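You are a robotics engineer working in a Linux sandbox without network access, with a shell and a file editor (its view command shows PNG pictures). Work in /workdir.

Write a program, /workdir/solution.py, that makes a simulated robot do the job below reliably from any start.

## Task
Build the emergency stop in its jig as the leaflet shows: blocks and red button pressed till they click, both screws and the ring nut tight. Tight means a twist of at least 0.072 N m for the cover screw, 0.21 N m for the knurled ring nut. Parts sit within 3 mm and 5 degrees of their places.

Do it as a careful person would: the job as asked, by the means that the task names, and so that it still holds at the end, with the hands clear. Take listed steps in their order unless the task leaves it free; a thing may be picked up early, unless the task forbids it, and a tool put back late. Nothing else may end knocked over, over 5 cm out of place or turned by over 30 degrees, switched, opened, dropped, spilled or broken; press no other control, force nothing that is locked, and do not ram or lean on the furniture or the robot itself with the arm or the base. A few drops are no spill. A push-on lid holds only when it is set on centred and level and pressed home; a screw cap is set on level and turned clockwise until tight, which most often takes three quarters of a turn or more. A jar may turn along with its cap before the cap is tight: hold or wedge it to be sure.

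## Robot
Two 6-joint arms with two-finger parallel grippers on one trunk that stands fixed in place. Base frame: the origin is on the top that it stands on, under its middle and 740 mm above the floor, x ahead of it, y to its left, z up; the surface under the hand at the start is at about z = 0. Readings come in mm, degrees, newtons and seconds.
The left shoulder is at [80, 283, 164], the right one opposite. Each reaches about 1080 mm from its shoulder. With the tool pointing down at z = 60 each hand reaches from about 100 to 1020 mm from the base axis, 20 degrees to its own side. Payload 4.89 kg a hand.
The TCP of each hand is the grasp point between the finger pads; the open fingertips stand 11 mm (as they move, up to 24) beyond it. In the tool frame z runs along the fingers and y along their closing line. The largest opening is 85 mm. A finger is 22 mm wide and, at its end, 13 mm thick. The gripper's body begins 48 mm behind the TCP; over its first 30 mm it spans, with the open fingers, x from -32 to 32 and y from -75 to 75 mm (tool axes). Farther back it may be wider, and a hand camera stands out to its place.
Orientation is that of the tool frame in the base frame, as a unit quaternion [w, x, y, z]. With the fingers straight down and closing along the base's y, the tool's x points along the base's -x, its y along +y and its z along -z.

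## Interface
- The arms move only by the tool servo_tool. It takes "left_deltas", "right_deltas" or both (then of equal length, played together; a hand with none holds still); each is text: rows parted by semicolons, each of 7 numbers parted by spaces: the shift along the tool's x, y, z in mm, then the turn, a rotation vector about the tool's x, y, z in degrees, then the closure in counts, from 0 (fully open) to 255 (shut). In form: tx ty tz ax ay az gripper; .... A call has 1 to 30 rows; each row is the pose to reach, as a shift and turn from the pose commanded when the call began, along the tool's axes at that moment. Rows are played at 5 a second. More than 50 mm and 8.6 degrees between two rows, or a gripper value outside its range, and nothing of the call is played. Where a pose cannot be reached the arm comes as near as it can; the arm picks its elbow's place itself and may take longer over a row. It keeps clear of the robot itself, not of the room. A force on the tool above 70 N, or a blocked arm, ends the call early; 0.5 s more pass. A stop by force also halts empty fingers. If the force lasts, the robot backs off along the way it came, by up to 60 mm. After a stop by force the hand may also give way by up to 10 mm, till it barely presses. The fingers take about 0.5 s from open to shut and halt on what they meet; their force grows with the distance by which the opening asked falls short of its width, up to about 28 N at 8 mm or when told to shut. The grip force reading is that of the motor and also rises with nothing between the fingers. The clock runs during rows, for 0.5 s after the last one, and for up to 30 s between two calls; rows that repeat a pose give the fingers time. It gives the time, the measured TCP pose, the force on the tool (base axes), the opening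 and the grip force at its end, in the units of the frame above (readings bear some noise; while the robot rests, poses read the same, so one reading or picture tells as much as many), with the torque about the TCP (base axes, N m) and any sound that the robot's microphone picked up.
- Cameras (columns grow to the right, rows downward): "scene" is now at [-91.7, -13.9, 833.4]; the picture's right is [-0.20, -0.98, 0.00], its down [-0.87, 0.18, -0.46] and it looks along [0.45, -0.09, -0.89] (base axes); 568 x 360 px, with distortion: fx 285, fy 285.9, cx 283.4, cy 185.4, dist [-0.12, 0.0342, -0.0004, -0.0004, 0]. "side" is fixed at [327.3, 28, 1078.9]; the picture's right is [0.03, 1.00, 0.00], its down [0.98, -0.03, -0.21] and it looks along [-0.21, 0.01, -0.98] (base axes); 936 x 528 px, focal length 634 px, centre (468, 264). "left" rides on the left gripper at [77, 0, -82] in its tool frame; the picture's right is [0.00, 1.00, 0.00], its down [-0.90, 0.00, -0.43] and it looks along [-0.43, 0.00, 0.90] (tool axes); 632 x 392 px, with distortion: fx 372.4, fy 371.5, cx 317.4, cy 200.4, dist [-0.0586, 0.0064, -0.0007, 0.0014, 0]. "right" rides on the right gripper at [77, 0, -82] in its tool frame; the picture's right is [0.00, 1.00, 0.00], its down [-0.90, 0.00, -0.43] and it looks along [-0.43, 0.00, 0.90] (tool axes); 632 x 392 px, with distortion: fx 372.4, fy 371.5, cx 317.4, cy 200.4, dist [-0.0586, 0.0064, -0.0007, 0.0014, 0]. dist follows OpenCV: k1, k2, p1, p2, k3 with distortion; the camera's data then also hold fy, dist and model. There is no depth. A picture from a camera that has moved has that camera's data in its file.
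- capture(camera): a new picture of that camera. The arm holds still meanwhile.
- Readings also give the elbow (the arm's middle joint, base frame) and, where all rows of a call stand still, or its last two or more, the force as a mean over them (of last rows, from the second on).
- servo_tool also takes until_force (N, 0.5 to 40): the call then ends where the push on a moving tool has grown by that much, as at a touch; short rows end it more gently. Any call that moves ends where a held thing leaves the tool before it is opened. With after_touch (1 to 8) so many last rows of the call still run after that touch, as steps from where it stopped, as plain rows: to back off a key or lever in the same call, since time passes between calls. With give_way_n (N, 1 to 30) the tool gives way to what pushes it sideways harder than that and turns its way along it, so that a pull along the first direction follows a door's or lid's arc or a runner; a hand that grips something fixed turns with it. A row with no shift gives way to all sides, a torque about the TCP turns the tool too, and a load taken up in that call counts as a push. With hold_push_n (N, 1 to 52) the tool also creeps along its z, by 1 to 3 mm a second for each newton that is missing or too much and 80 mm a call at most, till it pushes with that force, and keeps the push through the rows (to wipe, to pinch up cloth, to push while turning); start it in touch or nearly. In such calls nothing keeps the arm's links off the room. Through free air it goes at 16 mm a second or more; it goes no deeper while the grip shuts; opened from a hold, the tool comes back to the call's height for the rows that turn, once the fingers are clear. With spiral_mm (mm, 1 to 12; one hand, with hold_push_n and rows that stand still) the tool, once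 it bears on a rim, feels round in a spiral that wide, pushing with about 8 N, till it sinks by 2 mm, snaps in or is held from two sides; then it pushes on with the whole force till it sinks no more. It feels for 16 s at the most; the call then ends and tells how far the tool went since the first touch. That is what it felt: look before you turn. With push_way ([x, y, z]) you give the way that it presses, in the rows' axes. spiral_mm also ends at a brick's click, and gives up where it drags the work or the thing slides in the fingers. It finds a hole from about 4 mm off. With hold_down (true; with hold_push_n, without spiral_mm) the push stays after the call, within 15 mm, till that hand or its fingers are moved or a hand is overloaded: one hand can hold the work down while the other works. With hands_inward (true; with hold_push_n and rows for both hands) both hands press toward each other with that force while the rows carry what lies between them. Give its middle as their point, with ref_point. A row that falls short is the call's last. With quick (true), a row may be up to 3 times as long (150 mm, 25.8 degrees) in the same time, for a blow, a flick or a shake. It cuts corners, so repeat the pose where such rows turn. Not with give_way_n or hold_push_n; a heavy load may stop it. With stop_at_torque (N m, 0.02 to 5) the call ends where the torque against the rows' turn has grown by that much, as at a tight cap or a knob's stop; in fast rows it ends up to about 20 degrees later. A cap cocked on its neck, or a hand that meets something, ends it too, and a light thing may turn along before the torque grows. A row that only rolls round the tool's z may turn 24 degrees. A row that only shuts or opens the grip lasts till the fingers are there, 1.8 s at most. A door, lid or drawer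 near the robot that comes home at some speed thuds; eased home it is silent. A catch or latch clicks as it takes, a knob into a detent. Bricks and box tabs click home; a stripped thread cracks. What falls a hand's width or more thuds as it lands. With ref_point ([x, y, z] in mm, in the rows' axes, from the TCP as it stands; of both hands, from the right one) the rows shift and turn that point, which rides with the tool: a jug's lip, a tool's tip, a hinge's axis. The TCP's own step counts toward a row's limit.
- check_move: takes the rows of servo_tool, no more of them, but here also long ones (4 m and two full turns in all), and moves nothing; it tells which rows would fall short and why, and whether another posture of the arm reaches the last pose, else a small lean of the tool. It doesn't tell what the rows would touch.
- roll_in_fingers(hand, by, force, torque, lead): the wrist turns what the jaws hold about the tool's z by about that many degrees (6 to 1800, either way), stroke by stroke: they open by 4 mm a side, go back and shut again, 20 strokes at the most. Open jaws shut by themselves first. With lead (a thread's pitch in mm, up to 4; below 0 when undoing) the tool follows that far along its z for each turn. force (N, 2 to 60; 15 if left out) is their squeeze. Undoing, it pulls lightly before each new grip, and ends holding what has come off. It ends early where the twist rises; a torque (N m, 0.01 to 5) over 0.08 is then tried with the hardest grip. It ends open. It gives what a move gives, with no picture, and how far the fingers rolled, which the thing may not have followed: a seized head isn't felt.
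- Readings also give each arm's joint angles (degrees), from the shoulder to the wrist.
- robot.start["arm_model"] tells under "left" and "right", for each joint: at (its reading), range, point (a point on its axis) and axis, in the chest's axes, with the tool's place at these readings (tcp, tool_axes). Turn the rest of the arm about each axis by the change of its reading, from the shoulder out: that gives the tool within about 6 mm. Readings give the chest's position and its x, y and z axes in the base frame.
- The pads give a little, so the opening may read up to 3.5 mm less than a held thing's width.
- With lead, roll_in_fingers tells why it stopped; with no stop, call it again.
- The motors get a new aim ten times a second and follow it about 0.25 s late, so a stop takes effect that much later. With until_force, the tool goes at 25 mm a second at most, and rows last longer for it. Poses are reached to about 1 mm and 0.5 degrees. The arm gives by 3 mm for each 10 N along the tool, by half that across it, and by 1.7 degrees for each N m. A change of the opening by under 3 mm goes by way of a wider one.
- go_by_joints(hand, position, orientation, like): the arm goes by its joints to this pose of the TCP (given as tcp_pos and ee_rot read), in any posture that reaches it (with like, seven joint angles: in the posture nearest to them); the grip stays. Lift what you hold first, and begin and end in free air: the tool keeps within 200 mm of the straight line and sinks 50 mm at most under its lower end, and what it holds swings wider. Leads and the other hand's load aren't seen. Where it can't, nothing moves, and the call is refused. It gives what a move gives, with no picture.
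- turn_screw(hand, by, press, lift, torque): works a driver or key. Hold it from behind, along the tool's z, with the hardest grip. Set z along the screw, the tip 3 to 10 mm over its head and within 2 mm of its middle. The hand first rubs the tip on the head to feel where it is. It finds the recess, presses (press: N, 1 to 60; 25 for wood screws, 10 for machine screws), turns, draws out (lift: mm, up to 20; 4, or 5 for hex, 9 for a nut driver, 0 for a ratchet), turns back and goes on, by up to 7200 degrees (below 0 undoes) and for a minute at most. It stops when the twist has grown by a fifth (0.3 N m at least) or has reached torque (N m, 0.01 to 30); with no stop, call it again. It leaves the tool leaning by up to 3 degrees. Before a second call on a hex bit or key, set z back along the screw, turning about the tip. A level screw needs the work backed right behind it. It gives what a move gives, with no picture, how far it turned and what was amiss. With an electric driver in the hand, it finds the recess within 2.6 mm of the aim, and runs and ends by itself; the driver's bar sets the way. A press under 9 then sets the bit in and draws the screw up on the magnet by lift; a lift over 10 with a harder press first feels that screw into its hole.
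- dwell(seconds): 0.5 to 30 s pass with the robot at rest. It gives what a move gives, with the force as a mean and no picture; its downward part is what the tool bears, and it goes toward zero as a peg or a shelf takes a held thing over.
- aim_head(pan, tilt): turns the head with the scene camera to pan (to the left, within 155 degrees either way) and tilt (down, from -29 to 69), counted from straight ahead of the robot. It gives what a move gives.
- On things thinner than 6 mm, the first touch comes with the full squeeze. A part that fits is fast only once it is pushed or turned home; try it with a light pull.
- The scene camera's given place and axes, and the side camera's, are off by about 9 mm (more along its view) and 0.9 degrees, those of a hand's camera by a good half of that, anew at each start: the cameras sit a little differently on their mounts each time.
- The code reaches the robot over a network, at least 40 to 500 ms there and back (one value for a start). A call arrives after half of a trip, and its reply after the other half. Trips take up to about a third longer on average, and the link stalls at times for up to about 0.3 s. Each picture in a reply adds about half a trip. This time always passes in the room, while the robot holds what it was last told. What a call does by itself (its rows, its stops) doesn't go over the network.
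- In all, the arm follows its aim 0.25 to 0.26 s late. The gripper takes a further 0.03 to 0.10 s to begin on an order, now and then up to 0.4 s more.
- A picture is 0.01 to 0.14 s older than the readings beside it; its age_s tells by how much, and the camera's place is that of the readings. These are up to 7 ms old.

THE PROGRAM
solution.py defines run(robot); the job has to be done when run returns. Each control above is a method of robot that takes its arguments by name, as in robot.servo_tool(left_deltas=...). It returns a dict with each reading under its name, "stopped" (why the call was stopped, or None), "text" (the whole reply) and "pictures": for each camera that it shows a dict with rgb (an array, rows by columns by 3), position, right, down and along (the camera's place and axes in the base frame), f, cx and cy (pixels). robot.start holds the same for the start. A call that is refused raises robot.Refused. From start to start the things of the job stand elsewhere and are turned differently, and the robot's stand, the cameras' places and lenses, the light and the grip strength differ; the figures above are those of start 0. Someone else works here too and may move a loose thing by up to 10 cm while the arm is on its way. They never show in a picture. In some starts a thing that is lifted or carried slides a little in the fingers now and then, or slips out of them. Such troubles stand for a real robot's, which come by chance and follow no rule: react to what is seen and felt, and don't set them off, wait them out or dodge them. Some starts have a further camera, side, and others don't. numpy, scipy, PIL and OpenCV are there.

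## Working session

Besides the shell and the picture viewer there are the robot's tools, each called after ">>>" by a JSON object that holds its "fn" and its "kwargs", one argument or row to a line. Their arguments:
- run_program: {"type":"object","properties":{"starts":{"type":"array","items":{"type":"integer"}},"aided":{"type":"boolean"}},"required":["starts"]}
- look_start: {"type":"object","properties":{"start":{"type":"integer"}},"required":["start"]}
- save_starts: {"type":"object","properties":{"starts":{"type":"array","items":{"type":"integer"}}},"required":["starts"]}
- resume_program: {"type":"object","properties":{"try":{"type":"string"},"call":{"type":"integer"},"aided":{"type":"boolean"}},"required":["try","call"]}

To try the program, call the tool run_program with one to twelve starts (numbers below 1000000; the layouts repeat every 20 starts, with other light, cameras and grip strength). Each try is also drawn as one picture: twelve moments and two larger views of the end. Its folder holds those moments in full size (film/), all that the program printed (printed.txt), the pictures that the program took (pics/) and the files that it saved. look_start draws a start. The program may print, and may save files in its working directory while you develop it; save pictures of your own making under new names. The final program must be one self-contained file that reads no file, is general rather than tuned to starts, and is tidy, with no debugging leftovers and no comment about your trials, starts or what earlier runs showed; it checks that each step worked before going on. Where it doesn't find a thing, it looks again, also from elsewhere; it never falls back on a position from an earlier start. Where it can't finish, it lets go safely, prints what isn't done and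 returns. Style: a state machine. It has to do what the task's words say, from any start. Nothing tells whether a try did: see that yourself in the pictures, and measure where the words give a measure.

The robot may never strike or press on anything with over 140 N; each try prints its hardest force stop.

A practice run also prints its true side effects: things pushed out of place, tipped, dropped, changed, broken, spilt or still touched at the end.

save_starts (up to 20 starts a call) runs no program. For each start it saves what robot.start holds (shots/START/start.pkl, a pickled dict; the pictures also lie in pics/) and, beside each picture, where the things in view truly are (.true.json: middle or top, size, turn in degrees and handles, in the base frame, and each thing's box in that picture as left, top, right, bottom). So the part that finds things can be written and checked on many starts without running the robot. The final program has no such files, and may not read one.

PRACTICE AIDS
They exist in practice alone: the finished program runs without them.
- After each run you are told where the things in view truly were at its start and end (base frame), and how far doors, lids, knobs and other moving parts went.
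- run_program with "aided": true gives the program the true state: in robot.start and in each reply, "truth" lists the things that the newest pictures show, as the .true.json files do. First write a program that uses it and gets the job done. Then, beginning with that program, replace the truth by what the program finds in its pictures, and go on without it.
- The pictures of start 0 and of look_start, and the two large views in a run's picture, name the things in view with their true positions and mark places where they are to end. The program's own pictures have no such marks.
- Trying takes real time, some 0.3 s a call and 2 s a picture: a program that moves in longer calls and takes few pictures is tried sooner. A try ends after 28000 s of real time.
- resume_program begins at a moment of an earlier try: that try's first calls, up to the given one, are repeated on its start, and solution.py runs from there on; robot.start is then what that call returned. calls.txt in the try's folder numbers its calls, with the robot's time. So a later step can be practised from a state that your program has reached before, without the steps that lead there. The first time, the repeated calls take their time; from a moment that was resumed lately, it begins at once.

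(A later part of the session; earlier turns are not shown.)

View /workdir/v/a.png

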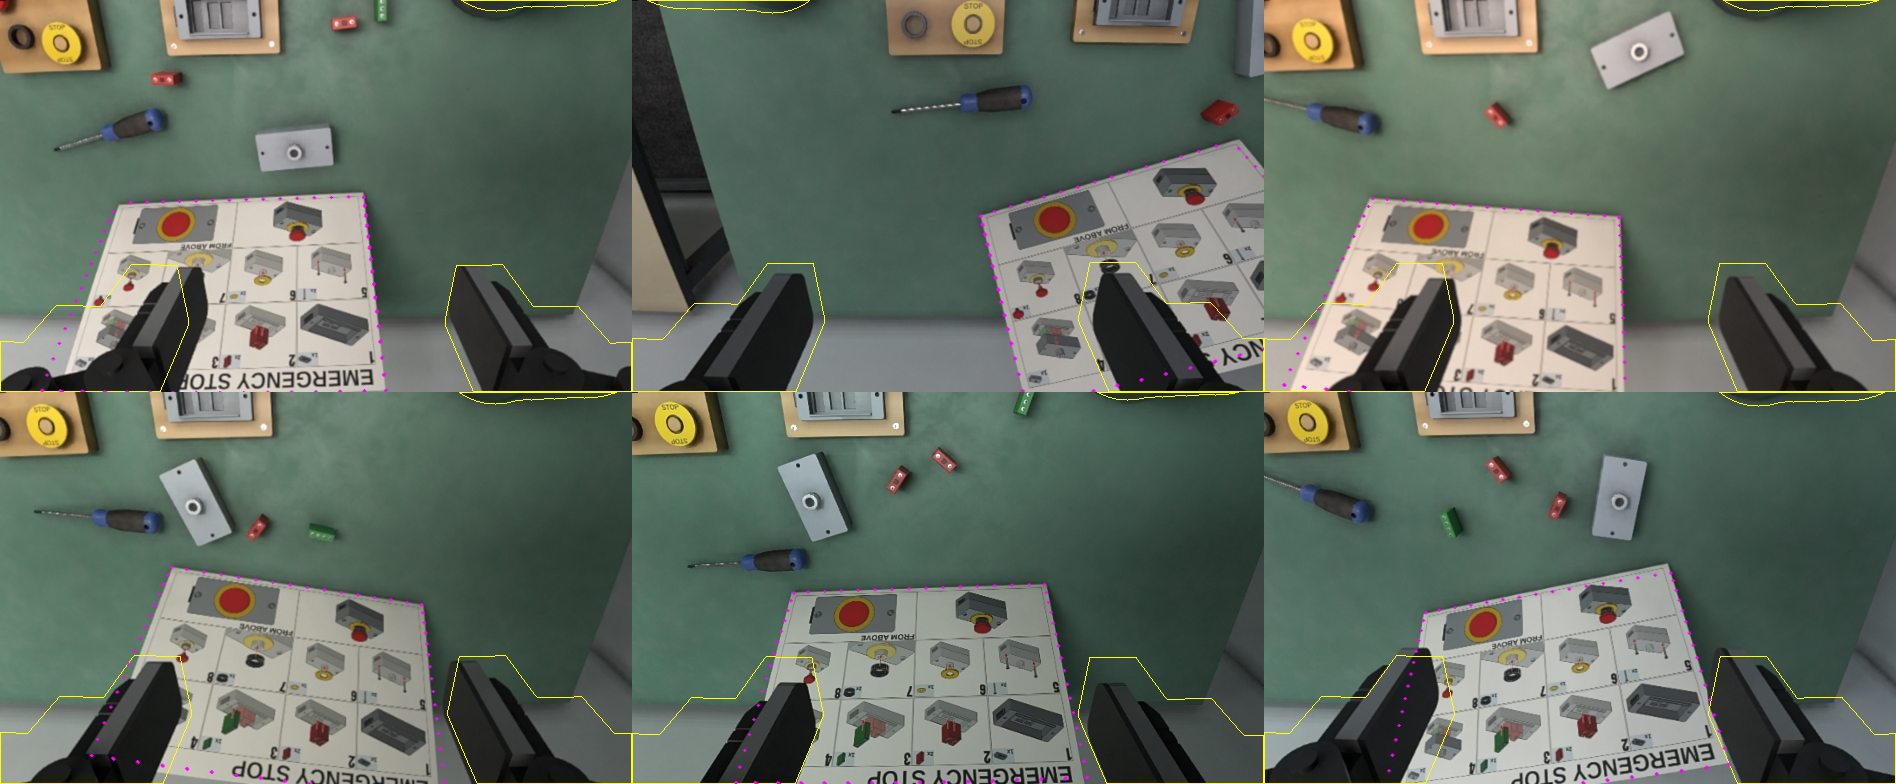

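```bash
cd /workdir && ls -la . src dev && wc -l src/*.py && cat build.py && cat src/a_head.py src/b_shapes.py
```

```text
.:
total 96
drwxr-xr-x  9 agent agent  4096 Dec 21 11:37 .
drwxr-xr-x 22 root  root   4096 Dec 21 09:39 ..
-rw-r--r--  1 agent agent   293 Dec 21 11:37 build.py
drwxr-xr-x  2 agent agent  4096 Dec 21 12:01 dev
-rw-r--r--  1 agent agent   960 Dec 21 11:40 mont.py
drwxr-xr-x  2 agent agent  4096 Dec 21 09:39 pics
drwxr-xr-x 50 agent agent  4096 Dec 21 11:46 runs
drwxr-xr-x 22 agent agent  4096 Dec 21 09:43 shots
-rw-r--r--  1 agent agent 40977 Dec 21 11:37 solution.py
drwxr-xr-x  2 agent agent  4096 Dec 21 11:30 src
drwxr-xr-x  3 agent agent  4096 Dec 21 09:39 start0
-rw-r--r--  1 agent agent   900 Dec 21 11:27 t.py
-rw-r--r--  1 agent agent   651 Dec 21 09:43 tab.py
drwxr-xr-x  2 agent agent  4096 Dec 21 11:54 v

dev:
total 156
drwxr-xr-x 2 agent agent 4096 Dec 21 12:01 .
drwxr-xr-x 9 agent agent 4096 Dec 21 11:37 ..
-rw-r--r-- 1 agent agent 5628 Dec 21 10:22 base0.py
-rw-r--r-- 1 agent agent 2391 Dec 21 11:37 collect.py
-rw-r--r-- 1 agent agent  176 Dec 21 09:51 e3.npy
-rw-r--r-- 1 agent agent  176 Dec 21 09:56 e_r3.npy
-rw-r--r-- 1 agent agent  176 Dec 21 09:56 e_r4.npy
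-rw-r--r-- 1 agent agent 3306 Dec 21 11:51 lib.py
-rw-r--r-- 1 agent agent  457 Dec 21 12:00 mount0.pkl
-rw-r--r-- 1 agent agent  457 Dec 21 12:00 mount1.pkl
-rw-r--r-- 1 agent agent  457 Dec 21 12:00 mount10.pkl
-rw-r--r-- 1 agent agent  457 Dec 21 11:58 mount11.pkl
-rw-r--r-- 1 agent agent  457 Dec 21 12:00 mount12.pkl
-rw-r--r-- 1 agent agent  457 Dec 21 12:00 mount13.pkl
-rw-r--r-- 1 agent agent  457 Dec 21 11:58 mount14.pkl
-rw-r--r-- 1 agent agent  457 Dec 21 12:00 mount15.pkl
-rw-r--r-- 1 agent agent  457 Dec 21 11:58 mount16.pkl
-rw-r--r-- 1 agent agent  457 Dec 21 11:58 mount17.pkl
-rw-r--r-- 1 agent agent  457 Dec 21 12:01 mount18.pkl
-rw-r--r-- 1 agent agent  457 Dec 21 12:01 mount19.pkl
-rw-r--r-- 1 agent agent  457 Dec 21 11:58 mount2.pkl
-rw-r--r-- 1 agent agent  457 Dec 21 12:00 mount3.pkl
-rw-r--r-- 1 agent agent  457 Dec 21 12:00 mount4.pkl
-rw-r--r-- 1 agent agent  457 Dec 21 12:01 mount5.pkl
-rw-r--r-- 1 agent agent  457 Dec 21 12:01 mount6.pkl
-rw-r--r-- 1 agent agent  457 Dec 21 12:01 mount7.pkl
-rw-r--r-- 1 agent agent  457 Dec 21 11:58 mount8.pkl
-rw-r--r-- 1 agent agent  457 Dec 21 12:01 mount9.pkl
-rw-r--r-- 1 agent agent 1626 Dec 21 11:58 t_cal.py
-rw-r--r-- 1 agent agent 3089 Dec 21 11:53 t_col.py
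-rw-r--r-- 1 agent agent 1635 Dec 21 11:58 t_find.py
-rw-r--r-- 1 agent agent 1390 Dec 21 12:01 t_hover.py
-rw-r--r-- 1 agent agent 1871 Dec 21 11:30 t_plan.py
-rw-r--r-- 1 agent agent 1037 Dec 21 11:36 t_plan2.py
-rw-r--r-- 1 agent agent 1431 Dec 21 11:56 truth.py
-rw-r--r-- 1 agent agent 5505 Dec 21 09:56 vis0.py
-rw-r--r-- 1 agent agent  454 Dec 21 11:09 x1.py

src:
total 76
drwxr-xr-x 2 agent agent  4096 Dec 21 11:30 .
drwxr-xr-x 9 agent agent  4096 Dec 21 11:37 ..
-rw-r--r-- 1 agent agent  3177 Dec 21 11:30 a_head.py
-rw-r--r-- 1 agent agent  9438 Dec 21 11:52 b_shapes.py
-rw-r--r-- 1 agent agent  4424 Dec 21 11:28 c_kin.py
-rw-r--r-- 1 agent agent 17721 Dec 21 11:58 d_vision.py
-rw-r--r-- 1 agent agent 14042 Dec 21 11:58 e_motion.py
-rw-r--r-- 1 agent agent  6434 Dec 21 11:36 f_grips.py
  122 src/a_head.py
  210 src/b_shapes.py
   79 src/c_kin.py
  339 src/d_vision.py
  301 src/e_motion.py
  142 src/f_grips.py
 1193 total
import sys,glob
skip=[a[1:] for a in sys.argv[1:] if a.startswith('-')]
files=[f for f in sorted(glob.glob('/workdir/src/*.py')) if not any(k in f for k in skip)]+[a for a in sys.argv[1:] if not a.startswith('-')]
open('/workdir/solution.py','w').write(''.join(open(f).read() for f in files))
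"""Builds an emergency stop in its jig with a two-armed robot.

The job is a state machine (class Job) that follows the leaflet: two contact
blocks, the terminal block, the cover, two screws, the legend ring, the ring
nut and the red button.  Lengths are in mm, angles in degrees, forces in N.
"""
import itertools
import math
from dataclasses import dataclass, replace
from functools import cached_property

import cv2
import numpy as np
from scipy.ndimage import gaussian_filter1d
from scipy.sparse.csgraph import dijkstra
from scipy.spatial.transform import Rotation


class Failed(Exception):
    """A step did not work."""


class Blocked(Failed):
    """The arm has no clear way to a pose."""


class Dropped(Failed):
    """The thing in the hand has left it."""


# ---------------------------------------------------------------- geometry

UP = np.array([0.0, 0.0, 1.0])
DOWNWARD = np.diag([-1.0, 1.0, -1.0])


def vec(*values):
    return np.array(values, float)


def norm(v):
    return np.linalg.norm(v, axis=-1)


def unit(v):
    return v / np.maximum(norm(v)[..., None], 1e-9)


def wrap(angle, period=360.0):
    return (angle + period / 2) % period - period / 2


def bearing(v):
    return math.degrees(math.atan2(v[1], v[0]))


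def toward(angle):
    return vec(math.cos(math.radians(angle)), math.sin(math.radians(angle)), 0)


def turn(rotvec):
    return Rotation.from_rotvec(np.array(rotvec, float), degrees=True).as_matrix()


def rotvec_of(matrix):
    return Rotation.from_matrix(matrix).as_rotvec(degrees=True)


def swing(a, b):
    """Rotation vector of the shortest turn from direction a to direction b."""
    axis = np.cross(a, b)
    return unit(axis) * math.degrees(math.atan2(norm(axis), np.dot(a, b)))


@dataclass(eq=False)
class Pose:
    """A rigid placement: origin p and axes R (columns)."""
    p: np.ndarray
    R: np.ndarray

    def __matmul__(self, other):
        return Pose(self.p + self.R @ other.p, self.R @ other.R)

    def inv(self):
        return Pose(-self.R.T @ self.p, self.R.T)

    def apply(self, points):
        return np.asarray(points, float) @ self.R.T + self.p

    def shifted(self, shift):
        return Pose(self.p + shift, self.R)

    def raised(self, height):
        return self.shifted(height * UP)

    def at_height(self, z):
        return self.raised(z - self.p[2])

    def turned(self, rotvec, about=None):
        """This pose after a turn round a point (its origin if left out), in base axes."""
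        about, R = self.p if about is None else about, turn(rotvec)
        return Pose(about + R @ (self.p - about), R @ self.R)

    def angle_to(self, other):
        return float(norm(rotvec_of(self.R.T @ other.R)))

    @property
    def yaw(self):
        return bearing(self.R[:, 0])

    @property
    def tilt(self):
        return math.degrees(math.acos(np.clip(self.R[2, 2], -1, 1)))


def upright(x=0.0, y=0.0, z=0.0, yaw=0.0):
    return Pose(vec(x, y, z), turn([0, 0, yaw]))


def pointing_down(p, yaw=0.0, lean=0.0):
    """A tool pose; lean > 0 swings the fingertips away from the camera."""
    return Pose(np.array(p, float), turn([0, 0, yaw]) @ turn([0, -lean, 0]) @ DOWNWARD)


# ------------------------------------------------------------------ shapes

def beads(a, b, radius, count):
    """Spheres along a link; a and b may hold one point for each pose."""
    share = np.linspace(0, 1, count)[:, None]
    a, b = np.asarray(a, float)[..., None, :], np.asarray(b, float)[..., None, :]
    return a + (b - a) * share, np.full(count, float(radius))


def join(chains):
    return (np.concatenate([c[0] for c in chains], axis=-2),
            np.concatenate([c[1] for c in chains]))


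def gap(a, b):
    """Least distance between two sets of spheres, for each pose."""
    squares = ((a[0] ** 2).sum(-1)[..., :, None] + (b[0] ** 2).sum(-1)[..., None, :]
               - 2 * a[0] @ np.swapaxes(b[0], -1, -2))
    return (np.sqrt(np.maximum(squares, 0)) - a[1][:, None] - b[1]).min(axis=(-1, -2))


@dataclass
class Solid:
    """A box (half sizes hx, hy) or, without hy, a cylinder (radius hx) or a cone
    (radius top at its upper end).  With z0 = z1 it is only an outline on a face."""
    z0: float
    z1: float
    hx: float
    hy: float = None
    x: float = 0.0
    y: float = 0.0
    top: float = None
    colour: str = None
    drawn: bool = True

    @property
    def flat(self):
        return self.z1 == self.z0

    @cached_property
    def middle(self):
        return vec(self.x, self.y, (self.z0 + self.z1) / 2)

    @property
    def radii(self):
        return self.hx, self.hx if self.top is None else self.top

    @cached_property
    def half(self):
        wide = max(self.radii)
        return vec(wide, wide if self.hy is None else self.hy, (self.z1 - self.z0) / 2)

    @cached_property
    def corners(self):
        if self.hy is not None:
            return self.middle + self.half * np.array(list(itertools.product((-1, 1), repeat=3)))
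        ring = np.array([toward(a) for a in range(0, 360, 20)])
        return np.vstack([vec(self.x, self.y, z) + r * ring for z, r in zip((self.z0, self.z1), self.radii)])

    def edges(self, eye):
        """Points on the edges and outlines as seen from eye, and the edges' directions."""
        lines, points, along = [], [], []
        levels = [self.z1] if self.flat else [self.z0, self.z1]
        if self.hy is not None:
            signs = np.array([(1, 1), (-1, 1), (-1, -1), (1, -1)])
            ring = [[vec(self.x + sx * self.hx, self.y + sy * self.hy, z) for sx, sy in signs] for z in levels]
            lines += [(level[i - 1], level[i]) for level in ring for i in range(4)]
            lines += [] if self.flat else list(zip(*ring))
        else:
            for z, r in zip(levels, self.radii):
                out = np.array([toward(a) for a in np.arange(0, 360, 360 / int(np.clip(2 * r, 12, 32)))])
                points.append(vec(self.x, self.y, z) + r * out)
                along.append(np.cross(UP, out))
            if not self.flat:
                (r0, r1), sight = self.radii, eye - self.middle
                ratio = (r0 + (r1 - r0) * (eye[2] - self.z0) / (self.z1 - self.z0)) / max(norm(sight[:2]), 1e-6)
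                for side in (1, -1) if abs(ratio) < 0.95 else ():
                    out = toward(bearing(sight) + side * math.degrees(math.acos(ratio)))
                    lines.append((vec(self.x, self.y, self.z0) + r0 * out, vec(self.x, self.y, self.z1) + r1 * out))
        for a, b in lines:
            length = norm(b - a)
            count, trim = int(np.clip(length / 3, 2, 14)), np.clip(2.0 / length, 0.06, 0.3)
            points.append(a + (b - a) * np.linspace(trim, 1 - trim, count)[:, None])
            along.append(np.tile((b - a) / length, (count, 1)))
        return np.vstack(points), np.vstack(along)

    def hides(self, points, eye):
        """Whether the solid stands between each point and the eye."""
        start, way, half = points - self.middle, eye - points, self.half - 0.5
        way = np.where(np.abs(way) < 1e-6, 1e-6, way)
        enter, leave = (-np.sign(way) * half - start) / way, (np.sign(way) * half - start) / way
        if self.hy is None:
            a, b = (way[:, :2] ** 2).sum(1), (way[:, :2] * start[:, :2]).sum(1)
            root = np.sqrt(np.maximum(b * b - a * ((start[:, :2] ** 2).sum(1) - (min(self.radii) - 0.5) ** 2), 0))
            enter[:, :2], leave[:, :2] = ((-b - root) / a)[:, None], ((-b + root) / a)[:, None]
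        return np.maximum(enter.max(1), 0) < leave.min(1)

    def gap(self, centres, radii):
        """Least distance to spheres given in the solid's own frame, for each pose."""
        q = np.abs(centres - self.middle)
        if self.hy is None:
            d = np.stack([norm(q[..., :2]) - self.half[0], q[..., 2] - self.half[2]], axis=-1)
        else:
            d = q - self.half
        return (norm(np.maximum(d, 0)) + np.minimum(d.max(-1), 0) - radii).min(-1)

    def spheres(self):
        radius = max(self.half.min(), 7.0)
        spans = [np.linspace(-1, 1, math.ceil(h / radius * 1.3)) * (h - radius) if h > radius else [0.0]
                 for h in self.half]
        centres = self.middle + np.array(list(itertools.product(*spans)))
        return centres, np.full(len(centres), radius * 1.15)


@dataclass(eq=False)
class Shape:
    """Solids in a frame whose z is up when the thing stands as it is built in."""
    colour: str
    solids: list
    period: float = 180.0     # it looks the same after this turn about z; 0 if round

    @property
    def bodies(self):
        return [s for s in self.solids if not s.flat]

    @cached_property
    def corners(self):
        return np.vstack([s.corners for s in self.bodies])

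    @cached_property
    def middle(self):
        return (self.corners.min(0) + self.corners.max(0)) / 2

    @cached_property
    def spheres(self):
        return join([s.spheres() for s in self.bodies])

    def edges(self, eye):
        """The edge points that the shape itself does not hide, and their directions."""
        points, along = map(np.vstack, zip(*[s.edges(eye) for s in self.solids if s.drawn]))
        seen = ~np.any([s.hides(points, eye) for s in self.bodies], axis=0)
        return points[seen], along[seen]

    def carrying(self, other, seat):
        """This shape with another one standing on it, turned by a multiple of 90 degrees."""
        across, added = abs(seat.R[0, 0]) < 0.5, []
        for s in other.solids:
            x, y, z = seat.apply([s.x, s.y, 0])
            s = replace(s, x=x, y=y, z0=s.z0 + z, z1=s.z1 + z)
            added.append(replace(s, hx=s.hy, hy=s.hx) if across and s.hy is not None else s)
        return Shape(self.colour, self.solids + added, self.period)


def mark(z, hx, hy=None, x=0.0, y=0.0, colour=None):
    return Solid(z, z, hx, hy, x, y, colour=colour)


BOTH = (1, -1)
JIG = Shape("wood", [Solid(0, 18, 80, 50, colour="wood", drawn=False), mark(18, 80, 50),
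                     Solid(18, 30, 57.5, 29.5, colour="grey", drawn=False)]
            + [mark(18, 3.8, x=69 * sx, y=38 * sy) for sx in BOTH for sy in BOTH])
CASE = Shape("grey", [mark(30, 56, 29, colour="grey"), mark(16, 6.4, 19.4, x=31)]
             + [part for s in BOTH for part in (
                 Solid(18, 30, 8, 29, x=48 * s, drawn=False), Solid(18, 30, 40, 3.5, y=25.5 * s, drawn=False),
                 Solid(30, 34, 40, 1.2, y=23.2 * s, drawn=False), mark(30, 2.7, x=49 * s),
                 mark(16, 7.4, 16.4, x=9 * s))], 360)
TRAY = Shape("wood", [Solid(0, 30, 75, 65, colour="wood")])
CONTACT = Shape("red", [Solid(0, 40, 16, 7, colour="red"), Solid(40, 42, 3, 3)]
                + [mark(40, 2.7, x=10 * s) for s in BOTH])
TERMINAL = Shape("green", [Solid(0, 40, 19, 6, colour="green")]
                 + [mark(40, 2.7, x=x) for x in (-13.5, -4.5, 4.5, 13.5)])
COVER = Shape("grey", [Solid(0, 34, 56, 29, colour="grey"), Solid(34, 50, 10.6, colour="grey"), mark(50, 6.35)]
              + [mark(34, 2.8, x=49 * s) for s in BOTH])
SCREW = Shape("steel", [Solid(0, 40, 2.5, colour="steel"), Solid(40, 44, 4.5, colour="steel")], 0)
RING = Shape("yellow", [Solid(0, 4, 27, colour="yellow"), mark(4, 11.5, colour="hole")], 0)
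NUT = Shape("black", [Solid(0, 11, 16, colour="black"), mark(11, 11.4)], 0)
BUTTON = Shape("red", [Solid(0, 13, 6), Solid(13, 24, 10, colour="red"), Solid(24, 32, 20, colour="red"),
                       Solid(32, 36, 20, top=13, colour="red", drawn=False)], 0)
DRIVER = Shape("blue", [Solid(0, 4, 0.5, top=2.8), Solid(4, 99, 3), Solid(99, 123, 12.6, colour="blue"),
                        Solid(123, 145, 12.6, top=16), Solid(145, 188, 16),
                        Solid(188, 203, 16, top=11, colour="blue")], 0)
LEAFLET = Shape("white", [Solid(0, 297, 2, 210, colour="white")], 360)


@dataclass(eq=False)
class Thing:
    """Something on the bench; pose is None while its place is not known."""
    name: str
    shape: Shape
    pose: Pose = None
    ground: float = 0.0     # the height of what it stands on
    doubt: float = 0.0      # how far off its pose may be

    @property
    def top(self):
        return self.pose.apply(self.shape.corners)[:, 2].max()

    @property
    def middle(self):
        return self.pose.apply(self.shape.middle)

    def hides(self, points, eye):
        back = self.pose.inv()
        return np.any([s.hides(back.apply(points), back.apply(eye)) for s in self.shape.bodies], axis=0)

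    def gap(self, spheres):
        centres = self.pose.inv().apply(spheres[0])
        return np.min([s.gap(centres, spheres[1]) for s in self.shape.bodies], axis=0)
```

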